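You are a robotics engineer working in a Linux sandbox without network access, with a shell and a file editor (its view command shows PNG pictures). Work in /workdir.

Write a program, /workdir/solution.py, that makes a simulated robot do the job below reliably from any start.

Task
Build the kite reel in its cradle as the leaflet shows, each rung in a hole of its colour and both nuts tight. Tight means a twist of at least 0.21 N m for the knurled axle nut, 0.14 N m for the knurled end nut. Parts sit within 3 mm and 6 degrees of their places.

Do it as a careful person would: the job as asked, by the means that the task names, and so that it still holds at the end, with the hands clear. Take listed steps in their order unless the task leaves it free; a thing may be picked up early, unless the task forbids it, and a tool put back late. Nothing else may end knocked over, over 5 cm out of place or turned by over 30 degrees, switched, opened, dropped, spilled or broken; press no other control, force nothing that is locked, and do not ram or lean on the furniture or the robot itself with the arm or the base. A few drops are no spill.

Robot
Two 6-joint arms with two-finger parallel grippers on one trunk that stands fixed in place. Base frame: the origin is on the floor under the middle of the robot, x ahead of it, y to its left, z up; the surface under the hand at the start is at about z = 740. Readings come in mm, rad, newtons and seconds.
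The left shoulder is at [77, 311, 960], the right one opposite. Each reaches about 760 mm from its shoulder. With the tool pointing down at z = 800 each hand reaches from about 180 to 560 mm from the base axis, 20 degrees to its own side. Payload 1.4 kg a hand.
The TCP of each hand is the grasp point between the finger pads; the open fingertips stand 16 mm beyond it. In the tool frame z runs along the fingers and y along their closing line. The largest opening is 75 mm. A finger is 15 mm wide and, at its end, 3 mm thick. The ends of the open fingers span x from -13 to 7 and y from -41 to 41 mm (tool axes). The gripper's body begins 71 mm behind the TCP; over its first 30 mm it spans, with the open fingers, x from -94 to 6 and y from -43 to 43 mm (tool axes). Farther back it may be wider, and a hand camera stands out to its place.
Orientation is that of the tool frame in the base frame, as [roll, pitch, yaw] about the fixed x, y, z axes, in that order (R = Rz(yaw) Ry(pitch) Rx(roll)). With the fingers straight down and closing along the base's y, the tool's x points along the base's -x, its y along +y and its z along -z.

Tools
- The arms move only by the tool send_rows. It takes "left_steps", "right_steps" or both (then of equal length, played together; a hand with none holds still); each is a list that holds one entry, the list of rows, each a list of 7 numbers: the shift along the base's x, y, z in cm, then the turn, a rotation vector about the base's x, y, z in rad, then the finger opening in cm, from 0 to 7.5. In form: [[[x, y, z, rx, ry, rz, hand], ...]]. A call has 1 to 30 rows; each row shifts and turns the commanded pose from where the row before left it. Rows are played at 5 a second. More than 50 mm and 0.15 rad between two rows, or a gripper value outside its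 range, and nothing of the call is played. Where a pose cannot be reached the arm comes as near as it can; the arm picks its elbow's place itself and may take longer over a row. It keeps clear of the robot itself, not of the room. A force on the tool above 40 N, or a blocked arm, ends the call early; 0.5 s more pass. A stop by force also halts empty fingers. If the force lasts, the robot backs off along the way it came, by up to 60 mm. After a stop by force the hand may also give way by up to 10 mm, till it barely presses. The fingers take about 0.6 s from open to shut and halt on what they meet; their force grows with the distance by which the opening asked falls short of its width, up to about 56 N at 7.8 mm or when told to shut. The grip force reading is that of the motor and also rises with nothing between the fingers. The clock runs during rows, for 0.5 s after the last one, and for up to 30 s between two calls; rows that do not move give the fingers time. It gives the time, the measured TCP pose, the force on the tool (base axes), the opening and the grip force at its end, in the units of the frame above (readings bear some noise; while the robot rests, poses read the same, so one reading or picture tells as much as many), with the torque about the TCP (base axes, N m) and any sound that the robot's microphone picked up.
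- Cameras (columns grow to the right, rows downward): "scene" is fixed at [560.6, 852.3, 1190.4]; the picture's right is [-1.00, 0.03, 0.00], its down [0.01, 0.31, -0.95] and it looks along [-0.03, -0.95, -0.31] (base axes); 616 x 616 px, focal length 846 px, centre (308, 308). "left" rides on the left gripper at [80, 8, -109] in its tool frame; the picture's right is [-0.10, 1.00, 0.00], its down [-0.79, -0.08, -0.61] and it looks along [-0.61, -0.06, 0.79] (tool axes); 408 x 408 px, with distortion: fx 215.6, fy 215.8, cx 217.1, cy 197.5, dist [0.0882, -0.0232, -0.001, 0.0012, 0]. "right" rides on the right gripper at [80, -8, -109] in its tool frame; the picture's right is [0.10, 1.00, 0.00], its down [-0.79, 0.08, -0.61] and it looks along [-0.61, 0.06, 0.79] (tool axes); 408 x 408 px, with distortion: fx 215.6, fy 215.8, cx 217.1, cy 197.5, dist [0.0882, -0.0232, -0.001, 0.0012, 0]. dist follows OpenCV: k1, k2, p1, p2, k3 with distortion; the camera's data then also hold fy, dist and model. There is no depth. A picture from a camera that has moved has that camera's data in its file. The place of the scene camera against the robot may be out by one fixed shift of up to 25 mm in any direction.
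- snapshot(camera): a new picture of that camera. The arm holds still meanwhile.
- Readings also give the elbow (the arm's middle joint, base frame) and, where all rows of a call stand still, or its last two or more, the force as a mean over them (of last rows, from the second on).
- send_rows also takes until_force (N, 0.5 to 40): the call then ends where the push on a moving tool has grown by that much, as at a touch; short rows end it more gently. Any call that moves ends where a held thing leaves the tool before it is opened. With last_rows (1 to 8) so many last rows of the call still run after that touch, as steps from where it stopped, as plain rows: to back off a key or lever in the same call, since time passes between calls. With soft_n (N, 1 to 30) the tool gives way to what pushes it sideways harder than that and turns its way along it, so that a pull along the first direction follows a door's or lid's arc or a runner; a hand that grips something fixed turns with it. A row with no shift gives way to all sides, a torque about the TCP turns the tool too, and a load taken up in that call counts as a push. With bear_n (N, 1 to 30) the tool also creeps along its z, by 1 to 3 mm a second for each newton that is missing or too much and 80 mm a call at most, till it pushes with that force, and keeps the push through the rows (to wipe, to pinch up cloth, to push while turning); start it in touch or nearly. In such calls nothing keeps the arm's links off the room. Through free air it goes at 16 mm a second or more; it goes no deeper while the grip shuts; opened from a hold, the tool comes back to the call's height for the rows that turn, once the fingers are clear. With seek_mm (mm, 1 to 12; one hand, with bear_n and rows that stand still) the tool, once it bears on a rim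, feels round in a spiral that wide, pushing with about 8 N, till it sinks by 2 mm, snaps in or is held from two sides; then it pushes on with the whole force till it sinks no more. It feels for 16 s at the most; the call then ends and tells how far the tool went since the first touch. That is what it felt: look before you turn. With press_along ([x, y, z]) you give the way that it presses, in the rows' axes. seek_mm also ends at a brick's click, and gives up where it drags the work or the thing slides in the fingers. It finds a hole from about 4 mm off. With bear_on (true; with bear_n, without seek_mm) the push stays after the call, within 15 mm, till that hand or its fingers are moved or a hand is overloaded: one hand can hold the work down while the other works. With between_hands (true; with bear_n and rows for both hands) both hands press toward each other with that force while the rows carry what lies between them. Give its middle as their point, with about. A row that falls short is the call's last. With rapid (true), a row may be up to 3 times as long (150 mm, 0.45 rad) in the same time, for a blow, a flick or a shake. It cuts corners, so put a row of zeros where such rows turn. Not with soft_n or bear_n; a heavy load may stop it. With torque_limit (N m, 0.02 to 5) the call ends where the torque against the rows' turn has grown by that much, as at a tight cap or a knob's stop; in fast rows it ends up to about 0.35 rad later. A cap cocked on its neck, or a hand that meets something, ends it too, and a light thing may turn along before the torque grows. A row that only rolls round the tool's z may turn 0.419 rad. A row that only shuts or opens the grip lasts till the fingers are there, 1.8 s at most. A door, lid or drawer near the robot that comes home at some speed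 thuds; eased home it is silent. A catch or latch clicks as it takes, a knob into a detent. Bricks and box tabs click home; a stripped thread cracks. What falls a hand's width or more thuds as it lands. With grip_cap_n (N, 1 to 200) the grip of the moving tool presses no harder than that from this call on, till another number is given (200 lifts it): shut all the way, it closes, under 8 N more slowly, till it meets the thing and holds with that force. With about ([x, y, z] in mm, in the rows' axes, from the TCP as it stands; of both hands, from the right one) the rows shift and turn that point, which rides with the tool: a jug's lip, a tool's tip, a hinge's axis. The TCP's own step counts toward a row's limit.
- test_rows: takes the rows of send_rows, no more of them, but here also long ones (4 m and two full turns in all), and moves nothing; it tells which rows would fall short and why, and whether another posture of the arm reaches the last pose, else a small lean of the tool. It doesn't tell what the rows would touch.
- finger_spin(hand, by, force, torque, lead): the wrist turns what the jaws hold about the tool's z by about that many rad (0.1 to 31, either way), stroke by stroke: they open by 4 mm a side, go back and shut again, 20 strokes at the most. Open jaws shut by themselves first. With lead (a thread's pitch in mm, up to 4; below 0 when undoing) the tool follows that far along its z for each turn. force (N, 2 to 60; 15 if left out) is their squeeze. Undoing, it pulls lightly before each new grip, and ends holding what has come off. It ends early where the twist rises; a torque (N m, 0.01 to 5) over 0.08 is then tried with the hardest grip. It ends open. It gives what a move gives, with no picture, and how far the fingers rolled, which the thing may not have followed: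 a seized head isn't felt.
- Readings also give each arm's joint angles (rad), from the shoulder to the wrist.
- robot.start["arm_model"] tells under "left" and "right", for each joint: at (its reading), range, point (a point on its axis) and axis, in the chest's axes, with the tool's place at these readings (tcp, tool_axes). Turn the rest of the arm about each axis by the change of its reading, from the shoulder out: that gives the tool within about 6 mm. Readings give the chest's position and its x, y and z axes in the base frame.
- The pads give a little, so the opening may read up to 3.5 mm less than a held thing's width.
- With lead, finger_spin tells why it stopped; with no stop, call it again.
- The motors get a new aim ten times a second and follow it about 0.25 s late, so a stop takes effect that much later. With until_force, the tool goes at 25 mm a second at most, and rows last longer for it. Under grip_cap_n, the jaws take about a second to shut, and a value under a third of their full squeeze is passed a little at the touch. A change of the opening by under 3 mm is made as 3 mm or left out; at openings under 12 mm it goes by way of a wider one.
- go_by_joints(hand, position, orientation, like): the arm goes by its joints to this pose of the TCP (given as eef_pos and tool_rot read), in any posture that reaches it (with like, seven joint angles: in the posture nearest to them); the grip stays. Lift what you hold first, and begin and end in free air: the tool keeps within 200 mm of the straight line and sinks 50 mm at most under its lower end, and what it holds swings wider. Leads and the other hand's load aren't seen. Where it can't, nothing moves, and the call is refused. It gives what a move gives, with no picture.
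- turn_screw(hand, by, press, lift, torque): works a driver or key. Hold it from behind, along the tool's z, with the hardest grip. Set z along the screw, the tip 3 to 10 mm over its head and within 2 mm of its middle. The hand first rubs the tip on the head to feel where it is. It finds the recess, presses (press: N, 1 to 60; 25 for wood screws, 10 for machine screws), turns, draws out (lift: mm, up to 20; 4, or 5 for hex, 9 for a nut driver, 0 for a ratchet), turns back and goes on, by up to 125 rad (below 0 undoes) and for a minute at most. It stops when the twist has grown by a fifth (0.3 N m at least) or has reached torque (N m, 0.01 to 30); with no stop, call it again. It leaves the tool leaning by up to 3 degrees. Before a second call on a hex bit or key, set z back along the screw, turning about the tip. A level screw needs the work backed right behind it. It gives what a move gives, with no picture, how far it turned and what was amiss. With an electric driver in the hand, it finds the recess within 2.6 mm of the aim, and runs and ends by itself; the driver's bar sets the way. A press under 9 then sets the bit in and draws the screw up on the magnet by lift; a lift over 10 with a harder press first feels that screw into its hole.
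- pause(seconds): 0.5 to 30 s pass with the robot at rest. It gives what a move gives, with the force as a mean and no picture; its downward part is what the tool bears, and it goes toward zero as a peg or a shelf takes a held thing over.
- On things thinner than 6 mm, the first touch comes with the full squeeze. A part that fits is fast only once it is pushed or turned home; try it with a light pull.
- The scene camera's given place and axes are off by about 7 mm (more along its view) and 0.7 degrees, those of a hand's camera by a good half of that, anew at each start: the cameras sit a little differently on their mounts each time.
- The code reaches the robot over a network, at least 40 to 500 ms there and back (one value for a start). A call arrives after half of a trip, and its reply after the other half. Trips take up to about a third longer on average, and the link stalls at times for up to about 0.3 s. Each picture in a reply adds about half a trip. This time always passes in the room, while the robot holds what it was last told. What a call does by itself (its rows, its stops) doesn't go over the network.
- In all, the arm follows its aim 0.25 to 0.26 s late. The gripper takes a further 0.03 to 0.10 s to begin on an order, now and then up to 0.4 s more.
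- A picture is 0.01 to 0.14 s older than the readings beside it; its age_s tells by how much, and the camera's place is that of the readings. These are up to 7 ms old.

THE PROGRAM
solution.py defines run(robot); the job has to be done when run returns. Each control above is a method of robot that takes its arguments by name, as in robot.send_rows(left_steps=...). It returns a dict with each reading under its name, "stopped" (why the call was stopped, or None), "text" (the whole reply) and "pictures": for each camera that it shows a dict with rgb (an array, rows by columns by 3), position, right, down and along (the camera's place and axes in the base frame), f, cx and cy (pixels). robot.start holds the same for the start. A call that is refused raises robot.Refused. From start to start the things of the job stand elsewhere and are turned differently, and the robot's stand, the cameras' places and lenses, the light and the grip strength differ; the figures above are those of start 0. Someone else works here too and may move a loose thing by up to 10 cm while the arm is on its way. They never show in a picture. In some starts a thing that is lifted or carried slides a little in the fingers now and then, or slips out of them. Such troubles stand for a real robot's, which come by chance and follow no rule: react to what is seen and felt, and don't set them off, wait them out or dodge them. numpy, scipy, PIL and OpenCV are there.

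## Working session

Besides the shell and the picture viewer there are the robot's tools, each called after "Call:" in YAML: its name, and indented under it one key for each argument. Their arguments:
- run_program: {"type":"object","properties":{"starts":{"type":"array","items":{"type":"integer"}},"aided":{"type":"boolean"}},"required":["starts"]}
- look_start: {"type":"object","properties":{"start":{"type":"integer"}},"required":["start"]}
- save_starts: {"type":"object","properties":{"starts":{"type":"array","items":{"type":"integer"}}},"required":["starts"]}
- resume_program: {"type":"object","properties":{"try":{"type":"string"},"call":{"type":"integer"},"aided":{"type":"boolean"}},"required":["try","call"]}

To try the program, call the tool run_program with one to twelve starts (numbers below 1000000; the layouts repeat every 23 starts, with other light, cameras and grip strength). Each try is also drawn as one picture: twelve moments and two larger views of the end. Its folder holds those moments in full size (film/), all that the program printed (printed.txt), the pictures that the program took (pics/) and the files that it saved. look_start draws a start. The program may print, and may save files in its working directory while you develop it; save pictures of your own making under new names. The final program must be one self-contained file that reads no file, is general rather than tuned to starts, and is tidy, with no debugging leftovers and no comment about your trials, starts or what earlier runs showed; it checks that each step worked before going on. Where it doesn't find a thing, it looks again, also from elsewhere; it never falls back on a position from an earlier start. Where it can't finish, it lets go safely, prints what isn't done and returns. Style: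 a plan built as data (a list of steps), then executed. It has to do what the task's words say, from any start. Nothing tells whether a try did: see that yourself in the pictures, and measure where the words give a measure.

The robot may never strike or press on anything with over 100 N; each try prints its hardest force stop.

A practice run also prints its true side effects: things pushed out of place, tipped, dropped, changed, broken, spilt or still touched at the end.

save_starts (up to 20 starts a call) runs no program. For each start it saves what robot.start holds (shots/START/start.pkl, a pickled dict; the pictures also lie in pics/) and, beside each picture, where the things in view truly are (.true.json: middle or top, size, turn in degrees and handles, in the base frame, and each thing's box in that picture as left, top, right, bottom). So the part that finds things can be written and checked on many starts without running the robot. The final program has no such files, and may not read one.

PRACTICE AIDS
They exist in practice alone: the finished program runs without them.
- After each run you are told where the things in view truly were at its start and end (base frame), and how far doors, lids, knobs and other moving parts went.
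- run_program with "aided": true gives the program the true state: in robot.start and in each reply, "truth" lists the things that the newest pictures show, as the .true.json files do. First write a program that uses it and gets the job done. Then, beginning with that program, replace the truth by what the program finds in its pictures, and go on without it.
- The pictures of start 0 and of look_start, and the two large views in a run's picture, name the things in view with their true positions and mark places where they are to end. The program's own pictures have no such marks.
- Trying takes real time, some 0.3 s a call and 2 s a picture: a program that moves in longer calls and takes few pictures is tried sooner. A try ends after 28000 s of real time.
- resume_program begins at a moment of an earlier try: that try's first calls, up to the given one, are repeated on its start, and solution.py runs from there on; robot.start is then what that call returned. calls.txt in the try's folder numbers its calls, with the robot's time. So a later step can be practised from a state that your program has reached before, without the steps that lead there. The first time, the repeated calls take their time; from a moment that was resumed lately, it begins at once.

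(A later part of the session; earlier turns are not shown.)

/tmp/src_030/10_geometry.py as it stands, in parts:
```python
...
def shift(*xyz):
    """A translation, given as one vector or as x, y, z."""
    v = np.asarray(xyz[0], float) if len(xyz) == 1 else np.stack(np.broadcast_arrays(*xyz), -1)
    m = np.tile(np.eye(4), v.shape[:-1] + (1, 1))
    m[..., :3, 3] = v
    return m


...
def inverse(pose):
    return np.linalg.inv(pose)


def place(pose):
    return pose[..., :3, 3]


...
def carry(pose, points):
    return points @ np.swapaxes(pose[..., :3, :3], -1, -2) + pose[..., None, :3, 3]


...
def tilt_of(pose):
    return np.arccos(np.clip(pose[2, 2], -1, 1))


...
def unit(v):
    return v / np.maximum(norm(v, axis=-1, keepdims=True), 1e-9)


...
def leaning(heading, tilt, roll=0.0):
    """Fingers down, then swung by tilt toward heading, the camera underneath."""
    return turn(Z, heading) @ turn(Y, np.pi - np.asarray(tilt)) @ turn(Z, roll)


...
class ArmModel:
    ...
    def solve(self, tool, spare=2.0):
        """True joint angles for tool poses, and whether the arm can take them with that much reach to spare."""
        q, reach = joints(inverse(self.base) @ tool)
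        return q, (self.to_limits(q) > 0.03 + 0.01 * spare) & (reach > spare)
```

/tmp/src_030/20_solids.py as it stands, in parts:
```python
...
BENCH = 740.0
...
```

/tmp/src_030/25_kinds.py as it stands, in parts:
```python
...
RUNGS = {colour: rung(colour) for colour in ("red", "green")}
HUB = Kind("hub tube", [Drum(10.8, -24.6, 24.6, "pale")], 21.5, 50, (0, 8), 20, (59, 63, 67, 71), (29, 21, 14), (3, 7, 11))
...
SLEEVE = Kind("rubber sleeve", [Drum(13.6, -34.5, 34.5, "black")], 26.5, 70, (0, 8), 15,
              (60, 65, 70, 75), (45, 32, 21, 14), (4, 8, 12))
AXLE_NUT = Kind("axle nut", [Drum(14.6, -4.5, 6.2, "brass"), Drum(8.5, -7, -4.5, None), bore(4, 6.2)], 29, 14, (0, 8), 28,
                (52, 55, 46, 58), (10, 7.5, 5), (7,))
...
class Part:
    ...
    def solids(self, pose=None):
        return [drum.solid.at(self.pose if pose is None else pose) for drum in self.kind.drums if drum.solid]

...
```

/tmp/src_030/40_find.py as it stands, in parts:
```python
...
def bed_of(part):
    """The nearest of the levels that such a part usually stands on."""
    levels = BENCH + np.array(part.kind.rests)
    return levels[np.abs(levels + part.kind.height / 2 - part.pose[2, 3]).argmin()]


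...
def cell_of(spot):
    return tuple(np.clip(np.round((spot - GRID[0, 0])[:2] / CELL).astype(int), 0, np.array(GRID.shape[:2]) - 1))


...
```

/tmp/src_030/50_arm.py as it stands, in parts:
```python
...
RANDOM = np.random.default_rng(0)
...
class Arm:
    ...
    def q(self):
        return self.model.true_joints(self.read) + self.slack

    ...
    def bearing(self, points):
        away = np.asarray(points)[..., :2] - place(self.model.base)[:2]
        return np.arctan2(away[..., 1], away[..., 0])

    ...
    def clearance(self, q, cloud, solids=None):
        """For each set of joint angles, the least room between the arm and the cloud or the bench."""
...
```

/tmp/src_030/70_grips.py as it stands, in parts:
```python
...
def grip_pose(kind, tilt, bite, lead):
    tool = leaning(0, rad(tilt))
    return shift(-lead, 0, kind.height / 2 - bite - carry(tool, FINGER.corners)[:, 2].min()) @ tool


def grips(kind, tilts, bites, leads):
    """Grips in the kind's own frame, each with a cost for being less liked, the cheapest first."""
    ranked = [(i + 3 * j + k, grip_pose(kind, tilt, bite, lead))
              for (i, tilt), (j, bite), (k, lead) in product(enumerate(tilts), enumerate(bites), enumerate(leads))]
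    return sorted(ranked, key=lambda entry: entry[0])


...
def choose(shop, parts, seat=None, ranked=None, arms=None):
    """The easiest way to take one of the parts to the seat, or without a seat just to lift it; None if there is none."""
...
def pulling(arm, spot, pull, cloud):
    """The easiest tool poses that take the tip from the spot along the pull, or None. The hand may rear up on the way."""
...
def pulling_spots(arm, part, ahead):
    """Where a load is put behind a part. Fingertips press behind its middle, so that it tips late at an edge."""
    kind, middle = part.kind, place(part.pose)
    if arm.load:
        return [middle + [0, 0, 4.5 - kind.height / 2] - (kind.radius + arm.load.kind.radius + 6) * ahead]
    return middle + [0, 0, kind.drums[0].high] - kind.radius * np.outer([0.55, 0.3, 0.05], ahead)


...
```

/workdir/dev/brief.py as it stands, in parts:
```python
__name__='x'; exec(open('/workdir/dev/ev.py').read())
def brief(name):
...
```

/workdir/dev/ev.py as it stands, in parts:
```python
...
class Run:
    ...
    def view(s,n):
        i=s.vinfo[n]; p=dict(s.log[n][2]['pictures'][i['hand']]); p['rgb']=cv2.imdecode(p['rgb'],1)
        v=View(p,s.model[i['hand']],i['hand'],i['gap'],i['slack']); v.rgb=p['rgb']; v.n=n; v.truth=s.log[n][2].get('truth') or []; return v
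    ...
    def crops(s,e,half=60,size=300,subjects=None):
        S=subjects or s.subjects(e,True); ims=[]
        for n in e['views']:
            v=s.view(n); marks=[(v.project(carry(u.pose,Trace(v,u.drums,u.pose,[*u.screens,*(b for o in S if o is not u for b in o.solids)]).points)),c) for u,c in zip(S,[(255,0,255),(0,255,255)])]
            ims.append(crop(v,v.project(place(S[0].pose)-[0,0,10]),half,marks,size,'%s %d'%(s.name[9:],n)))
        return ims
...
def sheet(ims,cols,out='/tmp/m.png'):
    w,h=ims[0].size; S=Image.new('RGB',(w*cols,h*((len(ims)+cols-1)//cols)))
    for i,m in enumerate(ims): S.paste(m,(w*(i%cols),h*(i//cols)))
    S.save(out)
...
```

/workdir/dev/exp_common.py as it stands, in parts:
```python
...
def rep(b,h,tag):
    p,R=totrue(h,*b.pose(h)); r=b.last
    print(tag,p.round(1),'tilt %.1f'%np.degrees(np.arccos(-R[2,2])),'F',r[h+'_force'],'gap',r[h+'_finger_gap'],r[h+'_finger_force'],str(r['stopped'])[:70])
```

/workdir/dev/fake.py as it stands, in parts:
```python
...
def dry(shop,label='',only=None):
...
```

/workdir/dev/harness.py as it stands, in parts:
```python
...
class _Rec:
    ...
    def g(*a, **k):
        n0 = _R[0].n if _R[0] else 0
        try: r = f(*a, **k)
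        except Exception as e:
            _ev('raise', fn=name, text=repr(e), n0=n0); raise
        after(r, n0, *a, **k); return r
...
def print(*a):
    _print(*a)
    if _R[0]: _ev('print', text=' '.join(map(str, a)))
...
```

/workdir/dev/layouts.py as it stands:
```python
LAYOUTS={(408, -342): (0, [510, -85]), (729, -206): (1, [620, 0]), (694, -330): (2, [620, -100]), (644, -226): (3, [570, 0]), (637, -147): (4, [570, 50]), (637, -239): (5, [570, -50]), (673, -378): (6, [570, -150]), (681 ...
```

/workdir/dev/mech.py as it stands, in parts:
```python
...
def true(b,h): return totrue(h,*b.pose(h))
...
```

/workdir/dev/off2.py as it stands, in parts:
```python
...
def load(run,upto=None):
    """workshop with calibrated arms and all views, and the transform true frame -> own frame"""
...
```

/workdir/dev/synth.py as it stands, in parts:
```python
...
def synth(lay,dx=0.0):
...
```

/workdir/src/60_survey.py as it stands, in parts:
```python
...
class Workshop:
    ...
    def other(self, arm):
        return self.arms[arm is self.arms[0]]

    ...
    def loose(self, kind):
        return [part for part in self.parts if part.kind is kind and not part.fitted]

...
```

```bash
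cd /workdir && python dev/ev.py 030_start136 15 15; cp /tmp/m.png /tmp/m136.png; python dev/ev.py 030_start148 9 9; cp /tmp/m.png /tmp/m148.png; python dev/ev.py 030_start144 10 10; cp /tmp/m.png /tmp/m144.png; python dev/ev.py 030_start148 15 15; sed -n 70,110p dev/ev.py
```

```text
15@583 nylon washer: R0.61 R0.59 R0.70 |r gap20.7| L0.66/0.66 m2.6 t1 L0.37/0.66 m2.9 t2 L0.47/0.67 m3.4 t2 L0.45/0.67 m7.3 t1 L0.41/0.66 m1.5 t0 L0.75/0.66 m1.8 t1 L0.67/0.66 m2.8 t8 L0.31/0.66 m1.6 t12 L0.39/0.66 m3.4 t23 L0.32/0.66 m3.9 t30 L0.40/0.66 m5.9 t13 L0.35/0.66 m3.4 t18 L0.39/0.66 m4.2 t33 L0.38/0.66 m2.0 t29 v8.9 v7.8 v8.0 W8.0 nothome L0.59/0.64 m0.4 t2 L0.38/0.65 m0.4 t2 L0.62/0.64 m1.4 t1 L0.38/0.66 m5.3 t1 L0.61/0.64 m0.9 t2 L0.59/0.64 m0.7 t2 L0.72/0.64 m0.3 t9 L0.33/0.63 m4.4 t10 L0.37/0.64 m5.1 t25 L0.28/0.65 m1.4 t30 L0.36/0.64 m0.5 t14 L0.46/0.64 m3.2 t11 L0.33/0.65 m3.7 t22 L0.33/0.65 m2.4 t28 L0.75/0.63 m0.4 t2 v9.0 v8.7 v9.7 W9.7 nothome L0.67/0.64 m4.7 t0 L0.39/0.64 m0.6 t4 L0.44/0.64 m2.2 t4 L0.43/0.67 m5.5 t5 L0.16/0.64 m0.7 t2 L0.58/0.65 m1.2 t1 L0.54/0.64 m0.6 t12 L0.61/0.65 m1.6 t11 L0.37/0.64 m3.5 t28 L0.34/0.64 m4.1 t21 L0.39/0.64 m2.8 t14 L0.46/0.64 m1.3 t15 L0.48/0.64 m5.4 t27 L0.42/0.65 m0.6 t22 L0.75/0.64 m0.1 t0 v10.3 v11.1 v10.7 W10.7 nothome L0.69/0.65 m1.7 t1 v10.5 v10.2 v10.1 W10.1 nothome L0.68/0.65 m0.5 t1 v9.8 v10.9 v10.5 W10.5 nothome !!insert@666:Trouble('the nylon washer does not go in') L0.57/0.67 m4.3 t1 L0.41/0.67 m1.9 t3 L0.41/0.66 m6.8 t1 L0.38/0.69 m2.3 t5 L0.16/0.66 m1.8 t1 L0.69/0.67 m6.0 t1 L0.45/0.67 m4.3 t11 L0.56/0.67 m2.0 t10 L0.33/0.67 m4.7 t27 L0.25/0.66 m0.4 t27 L0.36/0.66 m2.3 t17 L0.50/0.68 m2.4 t10 L0.39/0.67 m2.7 t29 L0.37/0.68 m1.7 t34 L0.59/0.64 m0.4 t1 L0.31/0.65 m0.4 t0 L0.43/0.65 m2.6 t0 L0.29/0.66 m1.6 t4 L0.15/0.65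 m0.5 t3 L0.70/0.65 m0.3 t1 L0.32/0.65 m3.8 t14 L0.65/0.66 m0.4 t11 L0.27/0.65 m0.2 t26 L0.46/0.65 m1.1 t16 L0.37/0.64 m0.7 t16 L0.43/0.64 m1.6 t15 L0.36/0.65 m1.5 t29 L0.29/0.65 m1.9 t25 v-0.1 W-0.1 HOME S0.70 dz-1.0 t1
9@362 top cheek: R0.71 R0.53 |r gap30.1| L0.48/0.73 m4.5 t1 L0.48/0.73 m4.5 t1 L0.48/0.73 m4.5 t1 L0.32/0.75 m4.6 t0 L0.36/0.68 m4.5 t1 L0.48/0.74 m4.5 t1 L0.13/0.58 m3.7 t11 L0.11/0.69 m5.6 t13 L0.04/0.58 m8.1 t32 L0.07/0.56 m11.4 t28 L0.20/0.64 m3.2 t9 L0.14/0.56 m6.7 t14 L0.05/0.62 m7.1 t29 L0.08/0.46 m10.9 t28 L0.47/0.75 m1.2 t1 L0.46/0.75 m1.2 t0 L0.47/0.75 m1.2 t1 L0.30/0.68 m0.8 t0 L0.36/0.67 m1.5 t1 L0.47/0.76 m1.2 t1 L0.10/0.59 m4.7 t10 L0.12/0.61 m1.7 t12 L0.08/0.56 m10.6 t19 L0.06/0.69 m8.8 t28 L0.19/0.65 m4.1 t10 L0.14/0.55 m1.6 t14 L0.05/0.62 m10.5 t30 L0.07/0.55 m9.6 t28 v34.8 v7.1 v2.9 v2.5 W2.5 nothome v3.5 v3.1 v2.4 W2.4 nothome v9.4 v3.7 v4.7 W4.7 nothome v8.9 v4.6 v4.2 W4.2 nothome v6.8 v3.7 v3.8 W3.8 nothome v8.2 v4.4 v3.0 W3.0 nothome L0.50/0.75 m0.4 t1 L0.50/0.75 m0.3 t1 L0.37/0.67 m0.4 t1 L0.52/0.75 m0.4 t1 L0.06/0.56 m1.7 t0 L0.50/0.75 m0.3 t1 L0.16/0.59 m4.5 t15 L0.14/0.65 m1.1 t12 L0.08/0.58 m12.1 t26 L0.06/0.54 m1.4 t27 L0.25/0.57 m2.8 t10 L0.13/0.65 m1.5 t13 L0.07/0.60 m11.0 t25 L0.09/0.47 m7.1 t28 v36.0 v7.3 v-0.2 W-0.2 HOME S0.53 dz0.3 t0
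10@396 steel washer: R0.63 R0.70 |r gap26.4| L0.47/0.75 m5.0 t4 L0.62/0.73 m2.8 t3 L0.44/0.74 m5.2 t1 L0.51/0.74 m1.1 t3 L0.39/0.74 m2.5 t1 L0.56/0.71 m3.2 t2 L0.53/0.74 m4.8 t15 L0.34/0.75 m4.3 t14 L0.47/0.74 m7.8 t29 L0.35/0.74 m1.7 t31 L0.69/0.73 m0.8 t15 L0.39/0.75 m4.0 t10 L0.43/0.74 m6.3 t25 L0.33/0.73 m2.8 t31 !!insert@410:Trouble('the steel washer has swung in the fingers') L0.69/0.69 m4.5 t0 L0.69/0.70 m0.3 t0 v108.7 v107.9 v107.9 W107.9 nothome L0.69/0.71 m2.8 t4 v104.8 v10.7 v9.2 v-0.5 W-0.5 HOME S0.47 dz-0.7 t2
15@672 nylon washer: R0.80 R0.85 R0.80 |r gap20.7| L0.80/0.74 m2.9 t1 v11.8 v13.3 v11.1 W11.1 nothome L0.79/0.80 m1.6 t1 v0.1 W0.1 HOME S0.65 dz-2.2 t1
            if e['fn'] in('line_up','locate_load'):
                m=e['subjects'][1]; loc=place(inverse(m['pose'])@u['pose']@shift(0,0,-KN[u['name']].height/2))[:2]
                tgt=HOLES[norm(HOLES[:,:2]-loc,axis=1).argmin(),:2] if m['name']=='rings' else 0
                line+=' L%.2f/%.2f m%.1f t%.0f'%(u['score'],m['score'],norm(loc-tgt),np.degrees(tilt_of(u['pose'])))+('/%d'%t['tilt'] if t else '')+(' e'+f1(place(u['pose'])-t['at']) if t and detail else '')
            else: line+=' %s%.2f'%(e['fn'][0].upper(),u['score'])+(f1(place(u['pose'])-t['at']) if t and detail else '')+(' dz%.1f t%.0f'%(u['pose'][2,3]-u['before'][2,3],np.degrees(tilt_of(u['pose']))) if e['fn']=='sits' else '')
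        elif w=='take': line+=' |%s gap%.1f|'%(e['hand'][0],e['gap'])
        elif w=='lower': line+=' v%.1f'%e['left']
        elif w=='home': line+=' HOME' if e['ok'] else ' nothome'
        elif w=='sits': line+='' if e['ok'] else ' NOTSIT'
        elif w=='work_in': line+=' W%.1f'%e['left']
        elif w=='raise': line+=' !!%s@%d:%s'%(e['fn'],e['n'],e['text'][:70])
        elif w=='text': line+=' TEXT@%d[%s]'%(e['n'],' '.join(l for l in e['text'].split('\n') if 'ound' in l or 'icrophone' in l or 'stopped' in l)[:110])
        elif w=='stock': line+=' STOCK@%d%s'%(e['n'],e['missing'])
        elif w in('set_down','drag'): line+=' %s@%d'%(w.upper(),e['n'])
    if line: print(line)
if __name__=='__main__':
    a=sys.argv; show(Run(a[1]),int(a[2]) if len(a)>2 else 0,int(a[3]) if len(a)>3 else 99,len(a)<=4)
```

View /tmp/m136.png

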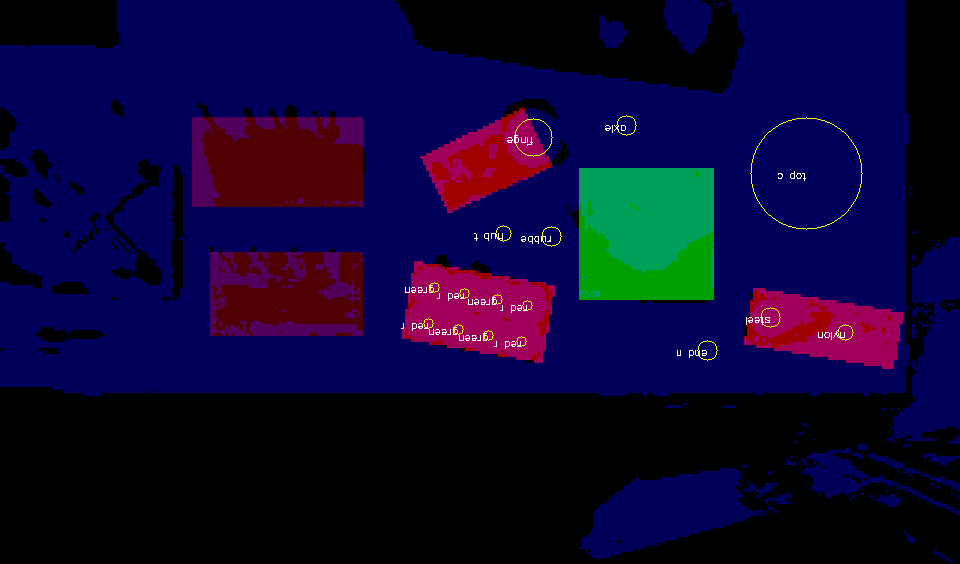

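```bash
cd /workdir && cat > /tmp/b4.py <<'E'
import sys; __name__='x'; exec(open('/workdir/dev/ev.py').read())
r=Run(sys.argv[1]); K=int(sys.argv[2]); half=int(sys.argv[3]); k=-1; groups={}
for e in r.ev:
    if e['what']=='step': k=e['k']
    if k==K and e['what']=='fit' and e['fn']=='locate_load': groups.setdefault(tuple(e['views']),[]).append(e)
ims=[]
for vs,E in groups.items():
    e=max(E,key=lambda e:e['subjects'][0]['score']+0.1*(e is E[0])); u,m=e['subjects']
    v=r.view(vs[0]); g=inverse(v.tool)@u['pose']
    print(vs,len(E),E.index(e) if e is E[0] else [i for i,x in enumerate(E) if x is e],'score %.2f'%u['score'],'grasp',place(g),'sw %.1f'%np.degrees(np.arctan2(g[0,2],-g[2,2])),'rel',place(inverse(m['pose'])@u['pose']),'mark',place(m['pose'])-place(r.disc),'tilt %.1f'%np.degrees(tilt_of(u['pose'])),u['support'].round(2).tolist(),m['support'].round(2).tolist())
    ims+=r.crops(e,half,240)
sheet(ims[:24],6)
E
python /tmp/b4.py 030_start136 15 30
```

```text
(602, 603) 14 0 score 0.66 grasp [2.3 0.1 9.6] sw -50.7 rel [ -0.8  -2.5 190.7] mark [-0.6  0.2 -0.1] tilt 0.8 [[30.0, 0.95], [16.0, 0.51]] [[149.0, 0.77], [74.0, 0.61]]
(614, 615) 14 [6] score 0.72 grasp [2.1 0.3 9.2] sw -60.3 rel [ -0.4   0.2 190.6] mark [-0.6  0.3  0.1] tilt 9.2 [[28.0, 0.9], [16.0, 0.75]] [[149.0, 0.75], [74.0, 0.59]]
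(618, 619) 1 0 score 0.75 grasp [2.3 0.5 8.9] sw -60.4 rel [  0.2  -0.3 190.9] mark [-0.5 -0.4 -0.9] tilt 1.5 [[28.0, 0.98], [16.0, 0.74]] [[155.0, 0.74], [74.0, 0.58]]
(629, 630) 14 0 score 0.67 grasp [ 5.4 -0.1  4.5] sw -59.6 rel [  1.3  -4.5 191.3] mark [-0.9  0.5 -0.3] tilt 0.1 [[30.0, 0.94], [16.0, 0.54]] [[146.0, 0.75], [74.0, 0.6]]
(633, 634) 1 0 score 0.75 grasp [6.  0.1 3.6] sw -59.6 rel [  0.    0.1 190. ] mark [-0.9 -0.1 -0.8] tilt 0.4 [[29.0, 0.96], [16.0, 0.75]] [[147.0, 0.76], [74.0, 0.6]]
(644, 645) 1 0 score 0.69 grasp [6.3 0.3 3.2] sw -59.5 rel [ -0.6   1.6 190.3] mark [-0.6 -0.4 -0.5] tilt 0.7 [[32.0, 0.94], [15.0, 0.6]] [[145.0, 0.77], [74.0, 0.59]]
(656, 657) 1 0 score 0.68 grasp [6.2 0.3 3.2] sw -59.7 rel [ -0.2  -0.5 190.6] mark [-0.7 -0.1 -0.3] tilt 0.9 [[32.0, 0.94], [15.0, 0.56]] [[147.0, 0.76], [74.0, 0.61]]
(672, 673) 14 [5] score 0.69 grasp [2.3 0.2 8.9] sw -60.4 rel [ -4.6   3.9 190.1] mark [-0.8 -0.  -0.8] tilt 0.7 [[29.0, 1.0], [21.0, 0.55]] [[148.0, 0.72], [87.0, 0.71]]
(676, 677) 14 [5] score 0.70 grasp [ 2.1 -0.2  9.1] sw -60.7 rel [ -0.3  -0.  191.7] mark [-0.7  0.2 -0.2] tilt 1.2 [[28.0, 0.99], [23.0, 0.6]] [[147.0, 0.71], [88.0, 0.69]]
```

View /tmp/m.png

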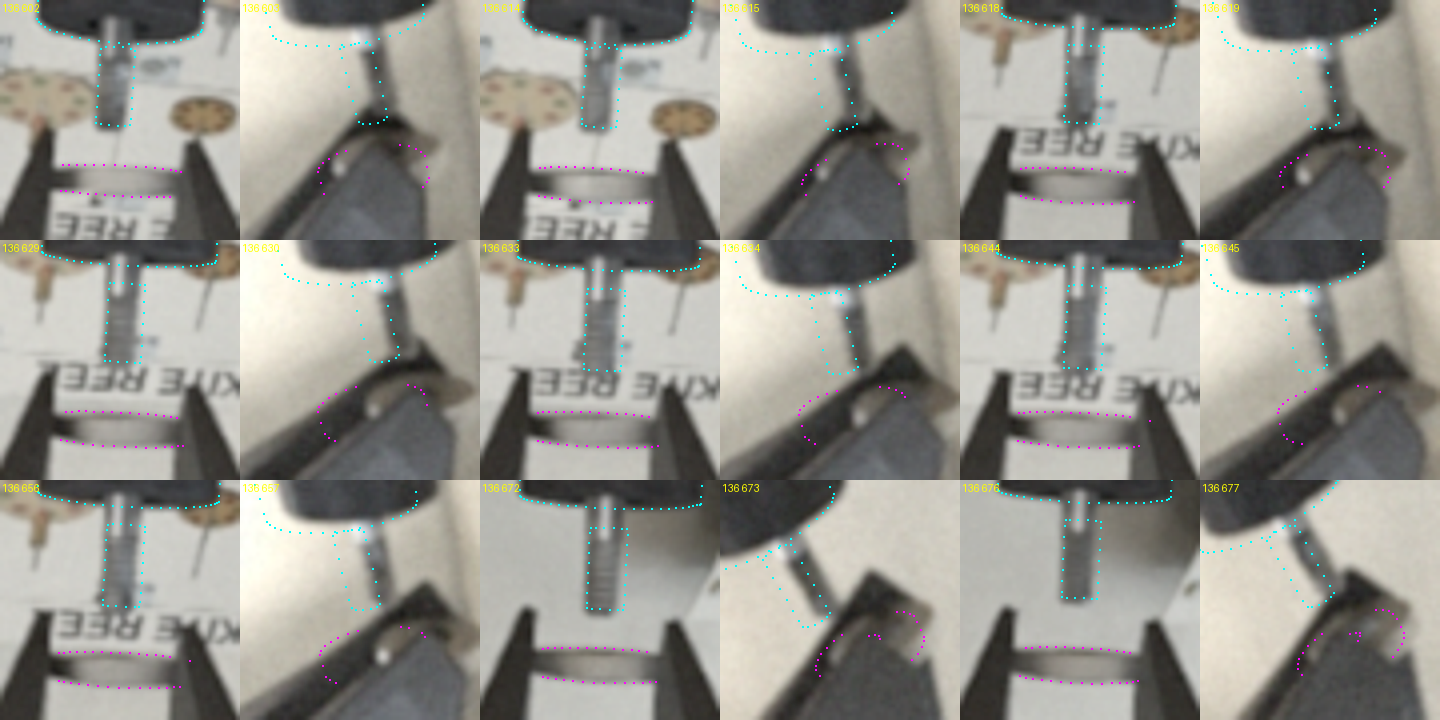

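```bash
cd /workdir && cat dev/synth.py; python - <<'E'
import glob,pickle,numpy as np
exec(open('/workdir/dev/layouts.py').read())
out=[]
for d in sorted(glob.glob('/workdir/runs/0[23]*/ckpt.pkl')):
    if d.split('/')[-2][:3]<'027': continue
    ck=pickle.load(open(d,'rb'))
    if not ck: continue
    st=ck[min(ck)][1]; s=int(d.split('start')[1].split('/')[0].split('_')[0]); xy=[v[1] for v in LAYOUTS.values() if v[0]==s%23][0]
    out.append([st['disc'][0,3]-xy[0]-(st['arms']['right']['errors'][6]), st['disc'][1,3]-xy[1]-st['arms']['right']['errors'][7], st['disc'][0,3]-xy[0]-(st['arms']['left']['errors'][6])])
out=np.array(out); print(np.sort(out[:,0]).round()); print(np.sort(out[:,1]).round()); print(np.sort(out[:,2]).round())
E
(SLIP=0 timeout 500 python dev/fake.py '[-1,11]' 17,-25 17,-15 > /tmp/o1.txt 2>&1 &) ; SLIP=0 timeout 500 python dev/fake.py '[-1,11]' 17,-5 17,5; cat /tmp/o1.txt
```

```text
import sys; exec(open('/workdir/dev/state.py').read())
_R=Run('024_start51')
def synth(lay,dx=0.0):
    n,st=_R.ck[0]
    while 'left_eef_pos' not in _R.log[n][2]: n-=1
    shop=_restore(Fake(_R.log[n][2]),st)
    for a in shop.arms:
        e=ArmModel.EXPECTED.copy(); e[6]=dx; e[3]+=rad(dx/4); a.model.set(e); a.read=a.model.read_tool(a.posture(-SIDE[a.hand]*PARKED[0],*PARKED[1:])); a.sync()
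    xy=[v[1] for v in LAYOUTS.values() if v[0]==lay][0]; shop.disc=shift(xy[0],xy[1],DISC_TOP)@turn(Z,rad(-45) if lay==0 else 0)
    T={}
    for c in ['scene','left','right']:
        for t in json.load(open(f'/workdir/shots/{lay}/pics/000_{c}.true.json'))['things']: T[(t['name'],tuple(t['centre']))]=dict(t,name=TN.get(t['name'],t['name']))
    T=list(T.values()); M=shop.bench; M.ours=0*M.ours; M.theirs=0*M.theirs; M.reel=place(shop.disc); M.cradle=np.abs(carry(inverse(shop.disc),GRID)[...,:2]).max(-1)<CRADLE_HALF
    F={}
    for nm,(x0,x1,y0,y1) in{'finger guard':(-143,38,-45,37),'steel washer':(-26,174,-40,38),'rung':(-91,95,-53,51)}.items():
        U=[t for t in T if nm in t['name']]; F[nm]=shift(np.mean([t['centre'] for t in U],0))@turn(Z,rad(U[0]['yaw'])); L=carry(inverse(F[nm]),GRID)
        M.ours[(L[...,0]>x0)&(L[...,0]<x1)&(L[...,1]>y0)&(L[...,1]<y1)]=1
    shop.parts=[]
    for t in T:
        P=shift(t['centre'])@turn(Z,rad(t['yaw']))
        if t['tilt']:
            L=place(inverse(F['steel washer'])@P); d=np.array([np.clip(L[0],-16,164),np.clip(L[1],-28,28)]); a=np.arctan2(*(L[:2]-d)[::-1])+yaw_of(F['steel washer'])
            P=shift(t['centre'])@turn(Z,a)@turn(Y,rad(t['tilt']))
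        shop.parts.append(Part(KN[t['name']],P))
    bare=(GRID[...,0]>345)&(GRID[...,1]>-440)&(GRID[...,1]<xy[1]+400)&((GRID[...,0]<xy[0]+175)|(GRID[...,1]>xy[1]+130))&(M.ours==0)&~M.cradle
    M.bare=bare
    return shop
def advance(shop,kind):
    """seats all parts that come before that kind"""
    for st in make_plan(shop.disc):
        if isinstance(st,Fit):
            p=next(p for p in shop.parts if p.kind is st.kind and not p.fitted)
            if st.kind is kind: return p,st.seat(shop.disc)
            p.pose=st.seat(shop.disc).pose; p.fitted=True
[-21. -21. -20. -20. -19. -12. -12. -11. -10.  -8.  -7.  -7.  -5.  -5.
  -5.  -5.  -5.  -4.  -2.  -2.  -2.  -1.  -0.   0.   3.   5.   5.   5.
   5.   6.   7.   8.   8.   8.   9.  10.  11.  12.  14.  16.  17.  17.
  18.]
[-12. -12. -12. -11. -11. -11.  -9.  -8.  -7.  -6.  -5.  -5.  -5.  -3.
  -3.  -2.  -2.  -2.  -1.  -0.  -0.  -0.   0.   0.   1.   2.   2.   2.
   2.   2.   2.   2.   2.   3.   3.   5.   5.   6.   6.   6.   6.   6.
  10.]
[-23. -21. -20. -14. -13. -10.  -9.  -9.  -9.  -8.  -8.  -7.  -7.  -5.
  -5.  -5.  -4.  -2.  -2.  -2.  -2.  -2.  -1.  -1.  -1.   0.   1.   1.
   2.   2.   3.   3.   6.   7.   8.   8.   8.   8.   9.  13.  18.  19.
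  23.]
   relay red rung right [480.  67. 782.] [416. -64. 747.]
17,-5 -1:13 11:!no arm can bring the axle nut to its place total 33 s 13 calls 2 pics cpu 320
   drag axle nut right [ -36. -135.    0.] [-12.  24.  53.] ('rubber sleeve', array([22., 12.]), array([ 0.2,  1.4,  0.4, -0.1, -0.6, -0.5]))
   relay rubber sleeve right [622.  26. 775.] [622.  26. 775.]
17,5 -1:19 11:23 total 108 s 42 calls 9 pics cpu 46
17,-25 -1:0 11:!no arm can bring the axle nut to its place total 0 s 0 calls 0 pics cpu 72
17,-15 -1:0 11:!no arm can bring the axle nut to its place total 0 s 0 calls 0 pics cpu 200
```

```bash
cd /workdir && cat > /tmp/b5.py <<'E'
import json,numpy as np
exec(open('/workdir/dev/layouts.py').read())
for lay in range(23):
    T={}
    for c in ['scene','left','right']:
        for t in json.load(open(f'/workdir/shots/{lay}/pics/000_{c}.true.json'))['things']: T[t['name']]=t
    xy=[v[1] for v in LAYOUTS.values() if v[0]==lay][0]; s='L%-2d %s '%(lay,xy)
    for n in ['knurled axle nut','knurled end nut','hub tube','rubber sleeve','finger guard','top cheek']:
        t=T.get(n)
        if not t: s+=' ?'; continue
        x,y,z=t['centre']; d=min(np.hypot(x-60,y-300),np.hypot(x-60,y+300))
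        s+=' | %s %4d %4d d%d%s'%(n.split()[-2][:3],x-xy[0],y-xy[1],d,'*' if d>680 else ' ')
    print(s)
E
python /tmp/b5.py
```

```text
L0  [510, -85]  | axl  -96  104 d451  | end  -84  -93 d385  | hub  177  196 d654  | rub   33 -152 d487  | fin  196   -2 d680* | top -102 -257 d350 
L1  [620, 0]  | axl  121 -347 d682* | end -168  -10 d487  | hub  -98  349 d464  | rub    2  340 d563  | fin   82  149 d659  | top  109 -206 d675 
L2  [620, -100]  | axl -168   13 d446  | end -142  -72 d437  | hub   -3  325 d562  | rub  130    4 d719* | fin  133  161 d733* | top   74 -230 d634 
L3  [570, 0]  | axl  136   36 d697* | end -136  -43 d453  | hub    9  343 d520  | rub -169  278 d341  | fin  116  147 d644  | top   74 -226 d588 
L4  [570, 50]  | axl  178  -93 d734* | end  -55 -315 d456  | hub  132  -22 d697* | rub -184  341 d338  | fin  133  176 d647  | top   67 -197 d596 
L5  [570, -50]  | axl -109  -32 d456  | end  -44 -303 d469  | hub  151  232 d671  | rub  131  321 d641  | fin   55  146 d600  | top   67 -189 d580 
L6  [570, -150]  | axl -119 -181 d392  | end -172 -115 d339  | hub  130  134 d700* | rub -148  -47 d376  | fin   62  189 d628  | top  103 -228 d617 
L7  [570, 50]  | axl   -9 -314 d502  | end -193 -241 d335  | hub  142   75 d675  | rub  188  292 d699* | fin   55  205 d566  | top  111 -204 d637 
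L8  [570, 50]  | axl -160   28 d414  | end  -68 -162 d480  | hub  178  266 d688* | rub  161   80 d692* | fin   78  159 d595  | top   96 -221 d619 
L9  [570, -50]  | axl -162  -75 d389  | end  -64 -324 d452  | hub -174  323 d337  | rub  232  254 d748* | fin   56  171 d593  | top   76 -224 d586 
L10 [620, 0]  | axl -167 -213 d402  | end  -45 -289 d515  | hub  148  139 d726* | rub   -5  344 d556  | fin   33  154 d610  | top   87 -251 d648 
L11 [620, 50]  | axl  129 -100 d732* | end -152 -186 d439  | hub  101  215 d661  | rub -149   43 d460  | fin  120  147 d687* | top   89 -242 d657 
L12 [570, 0]  | axl -178  -12 d439  | end -115   84 d450  | hub    2  163 d530  | rub   12  306 d522  | fin   91  187 d611  | top  111 -274 d621 
L13 [570, 0]  | axl -149  -36 d447  | end -181 -163 d356  | hub  155  129 d686* | rub  167   77 d712* | fin   77  202 d595  | top  114 -212 d630 
L14 [620, 0]  | axl  -25 -119 d564  | end  -80 -293 d480  | hub   43  344 d604  | rub  125 -107 d711* | fin  151  157 d725* | top   75 -236 d638 
L15 [620, 0]  | axl -171   -5 d488  | end  -14 -215 d552  | hub -188  203 d384  | rub   43  337 d604  | fin   47  156 d623  | top  137 -238 d699*
L16 [570, 50]  | axl -165  -24 d440  | end -153 -213 d382  | hub  157  109 d681* | rub -145  268 d365  | fin   56  166 d572  | top  110 -241 d629 
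L17 [620, -100]  | axl  144   27 d739* | end -154  -79 d423  | hub    5  191 d602  | rub    2  126 d625  | fin  131  150 d734* | top   84 -213 d644 
L18 [620, -100]  | axl -190   81 d464  | end  -74 -147 d488  | hub  142  297 d709* | rub    2  339 d565  | fin   59  162 d663  | top   80 -205 d640 
L19 [570, 0]  | axl -132  -64 d445  | end -132 -151 d406  | hub  161  274 d671  | rub  128   19 d697* | fin   70  166 d595  | top   72 -232 d585 
L20 [620, 0]  | axl -166 -242 d398  | end -120 -304 d440  | hub   49  213 d615  | rub -153  165 d428  | fin  175  166 d747* | top   60 -216 d625 
L21 [570, -100]  | axl -147   -7 d411  | end  -29 -110 d489  | hub  159  -15 d694* | rub  155  285 d674  | fin   68  167 d623  | top   88 -214 d598 
L22 [570, 50]  | axl   48 -126 d601  | end -158 -246 d367  | hub  160   84 d690* | rub  139  287 d650  | fin   53  217 d563  | top  120 -245 d638 
```

```bash
cd /workdir && cat > /tmp/b6.py <<'E'
import sys,signal; __file__='x'; exec(open('/workdir/dev/fake.py').read())
class TO(BaseException): pass
def h(*a): raise TO()
signal.signal(signal.SIGVTALRM,h)
cases=[]
for lay in range(23):
    s=synth(lay)
    for k in (HUB,SLEEVE,AXLE_NUT):
        p=s.loose(k)[0]; x,y,z=place(p.pose)
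        if min(np.hypot(x-60,y-300),np.hypot(x-60,y+300))>670 and bed_of(p)==BENCH: cases.append((lay,k))
rng=np.random.default_rng(1); dxs=rng.uniform(-20,20,len(cases)).round()
sel=eval(sys.argv[1])
for i,((lay,k),dx) in enumerate(zip(cases,dxs)):
    if not sel(i): continue
    s=synth(lay,dx); a,b=s.loose(AXLE_NUT)[0],s.loose(k)[0]
    if a is not b:
        pa,pb=place(a.pose).copy(),place(b.pose).copy()
        a.pose=shift(pb[0],pb[1],747); b.pose=shift(pa[0],pa[1],BENCH+k.height/2)
        if s.bench.ours[cell_of(pa)] or lay==6: b.pose=shift(420,100,BENCH+k.height/2)
    x,y,z=place(a.pose); label='%d L%d dx%d nut(%d,%d) d%d'%(i,lay,dx,x-s.disc[0,3],y-s.disc[1,3],min(np.hypot(x-60-dx,y-300),np.hypot(x-60-dx,y+300)))
    signal.setitimer(signal.ITIMER_VIRTUAL,float(sys.argv[2]))
    try: dry(s,label,[-1,11])
    except TO: print(label,'TIMEOUT',flush=True)
    signal.setitimer(signal.ITIMER_VIRTUAL,0)
E
export OMP_NUM_THREADS=1 OPENBLAS_NUM_THREADS=1; (python /tmp/b6.py 'lambda i:i%2==0' 90 > /tmp/o1.txt 2>&1 &); timeout 570 python /tmp/b6.py 'lambda i:i%2==1' 90 > /tmp/o2.txt 2>&1; cat /tmp/o1.txt /tmp/o2.txt | cut -c1-170
```

```text
0 L1 dx0 nut(121,-347) d682 -1:0 11:23 total 52 s 23 calls 6 pics cpu 4
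   drag axle nut left [-26.  44.   0.] [  2. -23.  54.] ('rubber sleeve', array([15.,  5.]), array([-0.4,  1.3,  0.7, -0.2,  0.1,  0.1]))
   relay rubber sleeve left [401. 278. 775.] [401. 278. 775.]
2 L3 dx-14 nut(136,36) d710 -1:18 11:23 total 100 s 41 calls 9 pics cpu 21
   drag axle nut right [-80.  -9.   0.] [10. -1. 48.] ('red rung', array([18.,  8.]), array([ 0.3,  1.5,  0.3, -0.1, -0. , -0.1]))
   relay red rung right [407. 195. 782.] [ 440. -328.  747.]
4 L4 dx-8 nut(178,-93) d741 -1:19 11:23 total 104 s 42 calls 9 pics cpu 18
6 L6 dx13 nut(130,134) d688 -1:0 11:24 total 54 s 24 calls 6 pics cpu 5
8 L7 dx2 nut(188,292) d697 -1:0 11:23 total 51 s 23 calls 6 pics cpu 4
10 L8 dx10 nut(161,80) d682 -1:0 11:23 total 52 s 23 calls 6 pics cpu 4
   drag axle nut left [-52.   1.   0.] [16.  4. 53.] ('rubber sleeve', array([17.,  7.]), array([-0.2,  1.4,  0.4, -0.1, -0.1, -0.1]))
   relay rubber sleeve left [615. 344. 775.] [615. 344. 775.]
12 L10 dx-7 nut(148,139) d732 -1:18 11:23 total 95 s 41 calls 9 pics cpu 11
14 L13 dx-8 nut(155,129) d694 -1:0 11:23 total 53 s 23 calls 6 pics cpu 5
   drag axle nut right [-77. -17.   0.] [12.  1. 53.] ('rubber sleeve', array([20.,  0.]), array([ 0.3,  1.3,  0.6, -0.3, -0. , -0. ]))
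   relay rubber sleeve right [ 595. -119.  775.] [ 595. -119.  775.]
   drag finger guard left [-103.  -17.  -14.] [15.  3.  5.] None
16 L14 dx-15 nut(125,-107) d726 -1:23 11:23 total 119 s 46 calls 10 pics cpu 17
   drag axle nut right [ -34. -124.    0.] [-5. 24. 54.] ('rubber sleeve', array([14.,  5.]), array([ 0.2,  1.3,  0.7, -0.1, -0.5, -0.3]))
   relay rubber sleeve right [452. -87. 775.] [452. -87. 775.]
1 L2 dx18 nut(130,4) d702 -1:19 11:23 total 104 s 42 calls 9 pics cpu 22
   drag axle nut left [-10.  52.   0.] [ -8. -23.  54.] ('rubber sleeve', array([16.,  6.]), array([-0.3,  1.2,  0.8, -0.2,  0.6,  0.4]))
   relay rubber sleeve left [386. 391. 775.] [386. 391. 775.]
3 L4 dx18 nut(132,-22) d680 -1:18 11:23 total 98 s 41 calls 9 pics cpu 23
5 L5 dx-3 nut(151,232) d674 -1:0 11:23 total 49 s 23 calls 6 pics cpu 5
7 L7 dx-4 nut(142,75) d678 -1:0 11:23 total 52 s 23 calls 6 pics cpu 5
9 L8 dx-19 nut(178,266) d707 -1:0 11:23 total 52 s 23 calls 6 pics cpu 4
   drag axle nut left [-98.  -4.   0.] [10.  6. 52.] ('rubber sleeve', array([23.,  3.]), array([-0.1,  1.5,  0.3, -0.2,  0.3,  0.2]))
   relay rubber sleeve left [ 408. -125.  775.] [ 408. -125.  775.]
11 L9 dx2 nut(232,254) d746 -1:20 11:23 total 106 s 43 calls 9 pics cpu 11
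   drag axle nut right [-69. -26.   0.] [12.  4. 53.] ('rubber sleeve', array([19.,  1.]), array([ 0.3,  1.3,  0.7, -0.3, -0.1, -0.1]))
   relay rubber sleeve right [471.  93. 775.] [471.  93. 775.]
13 L11 dx12 nut(129,-100) d721 -1:18 11:23 total 103 s 41 calls 9 pics cpu 14
15 L13 dx-2 nut(167,77) d714 -1:0 11:23 total 52 s 23 calls 6 pics cpu 5
17 L16 dx-4 nut(157,109) d685 -1:0 11:23 total 51 s 23 calls 6 pics cpu 5
   drag axle nut left [-70.  51.   0.] [  7. -18.  53.] ('rubber sleeve', array([19.,  3.]), array([-0.1,  1.3,  0.7, -0.3,  0.1,  0.1]))
   relay rubber sleeve left [622. 239. 775.] [622. 239. 775.]
   relay axle nut left [692. 248. 747.] [488. 260. 747.]
   relay finger guard left [679.  62. 757.] [476. -76. 742.]
19 L18 dx-10 nut(142,297) d719 -1:42 11:25 total 161 s 67 calls 13 pics cpu 35
   drag axle nut left [-30.  85.   0.] [ -2. -25.  54.] ('rubber sleeve', array([14.,  4.]), array([-0.4,  1.2,  0.7, -0.2,  0.3,  0.2]))
   relay rubber sleeve left [438. -64. 775.] [438. -64. 775.]
   relay axle nut left [668. 104. 747.] [548. 140. 747.]
21 L19 dx-9 nut(128,19) d705 -1:30 11:23 total 128 s 53 calls 11 pics cpu 24
23 L21 dx19 nut(155,285) d656 -1:0 11:23 total 49 s 23 calls 6 pics cpu 4
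```

```bash
cd /workdir && sleep 20; tail -n 8 /tmp/o1.txt | cut -c1-150; cat > /tmp/b7.py <<'E'
import sys; __file__='x'; exec(open('/workdir/dev/fake.py').read())
def touching(arm, spot, ahead):
    spans = ((-40, 40), (50, 90), (-112, 112))
    sway, tilt, roll = (rad(RANDOM.uniform(*span, 30000)) for span in spans)
    tools = leaning(arm.bearing(spot) + sway, tilt, roll)
    held = tools @ arm.grasp
    slope = held[:, :3, 2] / held[:, 2:3, 2]
    sunk = held[:, 2, 3] - carry(held, np.vstack([solid.corners for solid in arm.load.solids(np.eye(4))]))[..., 2].min(1)
    feet = place(held) - slope * (sunk[:, None] - 6) - [0, 0, 6]
    return (shift(spot - feet) @ tools)[(slope @ ahead < 0.47) & (norm(slope, axis=1) < LIM)]
LIM=2.0
for dx in eval(sys.argv[1]):
  shop=synth(17,dx); nut=shop.loose(AXLE_NUT)[0]
  for arm in shop.arms:
    for kind in (RUNGS['red'],SLEEVE):
      for tilt in (15,28,42,55):
        ch=choose(shop,shop.loose(kind),None,grips(kind,(tilt,),(14,),(11,7,4)),[arm])
        if not ch: continue
        later,h=copy(shop),copy(arm); h.load,h.grasp,h.gap=ch.part,inverse(ch.grip),kind.width; later.arms=[h,shop.other(arm)]
        cloud=later.cloud(h,nut); out=[]
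        for pull in ([-22,-50,0],[-8,-55,0],[10,-55,0]):
            pull=np.array(pull,float); spot=pulling_spots(h,nut,unit(pull))[0]
            w=pulling(h,spot,pull,cloud); out.append(w is not None and (int(np.degrees(tilt_of(w[0]@h.grasp))),h.model.solve(w[[0,-1]])[0][:,2].round(2).tolist(),h.model.solve(w[0])[0][4:].round(1).tolist()))
        if any(out): print(dx,arm.hand,kind.name,tilt,out,flush=True)
E
export OMP_NUM_THREADS=1 OPENBLAS_NUM_THREADS=1; (python /tmp/b7.py '[-20,-5]' > /tmp/o3.txt 2>&1 &); python /tmp/b7.py '[-12,2]'; sleep 5; cat /tmp/o3.txt
```

```text
   relay rubber sleeve left [615. 344. 775.] [615. 344. 775.]
12 L10 dx-7 nut(148,139) d732 -1:18 11:23 total 95 s 41 calls 9 pics cpu 11
14 L13 dx-8 nut(155,129) d694 -1:0 11:23 total 53 s 23 calls 6 pics cpu 5
   drag axle nut right [-77. -17.   0.] [12.  1. 53.] ('rubber sleeve', array([20.,  0.]), array([ 0.3,  1.3,  0.6, -0.3, -0. , -0. ]))
   relay rubber sleeve right [ 595. -119.  775.] [ 595. -119.  775.]
   drag finger guard left [-103.  -17.  -14.] [15.  3.  5.] None
16 L14 dx-15 nut(125,-107) d726 -1:23 11:23 total 119 s 46 calls 10 pics cpu 17
18 L17 dx-12 nut(144,27) d751 TIMEOUT
2 right red rung 28 [False, (34, [0.26, 0.58], [-0.5, -0.6]), (37, [0.52, 0.5], [-0.5, -0.4])]
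2 right red rung 42 [(28, [0.4, 0.81], [-0.5, -0.5]), (26, [0.36, 0.64], [-0.5, -0.5]), (26, [0.45, 0.42], [-0.6, -0.4])]
2 right red rung 55 [(19, [0.2, 0.72], [-0.6, -0.4]), (19, [0.37, 0.65], [-0.5, -0.5]), (16, [0.31, 0.29], [-0.6, -0.5])]
2 right rubber sleeve 42 [(29, [0.37, 0.79], [-0.5, -0.6]), (28, [0.45, 0.69], [-0.6, -0.4]), (27, [0.45, 0.41], [-0.6, -0.4])]
2 right rubber sleeve 55 [(21, [0.28, 0.76], [-0.5, -0.5]), (20, [0.34, 0.63], [-0.6, -0.5]), (17, [0.27, 0.22], [-0.7, -0.5])]
Still running in the background as job /tmp/bash_jobs.1000/7f8242bee905 (pid 17581).
```

```bash
cd /workdir && cat /tmp/o3.txt; tail -n 4 /tmp/o1.txt | cut -c1-150; pkill -f b6.py; cat > /tmp/b8.py <<'E'
import sys; __file__='x'; exec(open('/workdir/dev/fake.py').read())
# how deep can the tip get: best clearance for rake poses at the start spot, by random search
for dx in eval(sys.argv[1]):
  shop=synth(17,dx); nut=shop.loose(AXLE_NUT)[0]
  for arm in shop.arms:
    for kind in (RUNGS['red'],):
      for tilt in (10,25,42,55):
        h=copy(arm); later=copy(shop); h.load,h.grasp,h.gap=shop.loose(kind)[0],inverse(grip_pose(kind,tilt,14,11 if tilt>20 else 4)),kind.width; later.arms=[h,shop.other(arm)]
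        later.parts=[p for p in shop.parts if p.kind not in (HUB,SLEEVE)]
        cloud=later.cloud(h,nut); out=[]
        for off in ([0,27,0],[0,0,0],[0,-25,0]):
            spot=place(nut.pose)+off+[0,0,-2.5]
            sway, tl, roll = (rad(RANDOM.uniform(*span, 30000)) for span in ((-45,45),(45,95),(-115,115)))
            tools = leaning(h.bearing(spot) + sway, tl, roll); held = tools @ h.grasp
            slope = held[:, :3, 2] / held[:, 2:3, 2]
            sunk = held[:, 2, 3] - carry(held, np.vstack([solid.corners for solid in h.load.solids(np.eye(4))]))[..., 2].min(1)
            feet = place(held) - slope * (sunk[:, None] - 6) - [0, 0, 6]
            T=(shift(spot-feet)@tools); ok=(norm(slope,axis=1)<2.2)&(held[:,2,2]>0); q,p=h.model.solve(T); ok&=p
            if not ok.any(): out.append('unreach'); continue
            i=np.flatnonzero(ok)[:3000]; c=h.clearance(q[i],cloud); g=i[c>1.8]
            out.append('%d/%d'%(len(g),len(i))+(' roll%d..%d lean%d..%d'%(*np.degrees([roll[g].min(),roll[g].max()]),*np.degrees(np.arccos([held[g,2,2].max(),held[g,2,2].min()]))) if len(g) else ' best %.0f'%c.max()))
        print(dx,arm.hand,kind.name,tilt,out,flush=True)
E
export OMP_NUM_THREADS=1 OPENBLAS_NUM_THREADS=1; python /tmp/b8.py '[-18,-8]'
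```

```text
-5 right red rung 28 [False, False, (35, [0.32, 0.3], [-0.5, -0.4])]
-5 right red rung 42 [(28, [0.28, 0.75], [-0.5, -0.5]), (26, [0.21, 0.56], [-0.5, -0.5]), (28, [0.28, 0.2], [-0.7, -0.6])]
-5 right rubber sleeve 42 [(29, [0.27, 0.75], [-0.5, -0.5]), (28, [0.32, 0.61], [-0.6, -0.4]), (30, [0.38, 0.31], [-0.7, -0.5])]
-5 left rubber sleeve 55 [(59, [0.32, 0.27], [-0.3, -1.4]), False, False]
18 L17 dx-12 nut(144,27) d751 TIMEOUT
20 L19 dx10 nut(161,274) d661 -1:0 11:23 total 51 s 23 calls 6 pics cpu 13
22 L21 dx-1 nut(159,-15) d695 -1:0 11:23 total 52 s 23 calls 6 pics cpu 9
24 L22 dx18 nut(160,84) d672 -1:0 11:23 total 52 s 23 calls 6 pics cpu 7
-18 right red rung 10 ['0/3000 best -2', '0/3000 best -1', '58/3000 roll-63..94 lean44..62']
-18 right red rung 25 ['0/3000 best 0', '8/3000 roll-27..47 lean35..41', '112/3000 roll-56..95 lean31..62']
-18 right red rung 42 ['0/3000 best 1', '27/3000 roll-24..57 lean24..45', '65/3000 roll-57..80 lean19..62']
-18 right red rung 55 ['0/3000 best -1', '7/3000 roll-23..-13 lean18..26', '45/3000 roll-34..6 lean12..33']
-18 left red rung 10 ['21/155 roll-108..55 lean60..62', 'unreach', 'unreach']
-18 left red rung 25 ['53/1583 roll-85..72 lean49..62', '0/274 best -6', 'unreach']
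-18 left red rung 42 ['7/1898 roll43..58 lean47..55', '0/89 best -9', 'unreach']
-18 left red rung 55 ['0/1080 best -1', 'unreach', 'unreach']
-8 right red rung 10 ['0/3000 best 0', '4/3000 roll-57..42 lean44..57', '169/3000 roll-74..113 lean42..62']
-8 right red rung 25 ['1/3000 roll18..18 lean37..37', '37/3000 roll-37..65 lean33..49', '150/3000 roll-65..97 lean30..62']
-8 right red rung 42 ['5/3000 roll-18..23 lean27..31', '31/3000 roll-26..76 lean22..61', '104/3000 roll-46..81 lean18..62']
-8 right red rung 55 ['0/3000 best 0', '19/3000 roll-32..-6 lean14..29', '56/3000 roll-33..74 lean10..62']
-8 left red rung 10 ['187/870 roll-113..101 lean57..62', '0/4 best -4', 'unreach']
-8 left red rung 25 ['285/2716 roll-96..84 lean44..62', '0/1126 best 0', '0/24 best -40']
-8 left red rung 42 ['108/3000 roll-81..74 lean33..62', '0/1439 best -3', 'unreach']
-8 left red rung 55 ['14/2379 roll29..57 lean34..52', '0/582 best -5', 'unreach']
```

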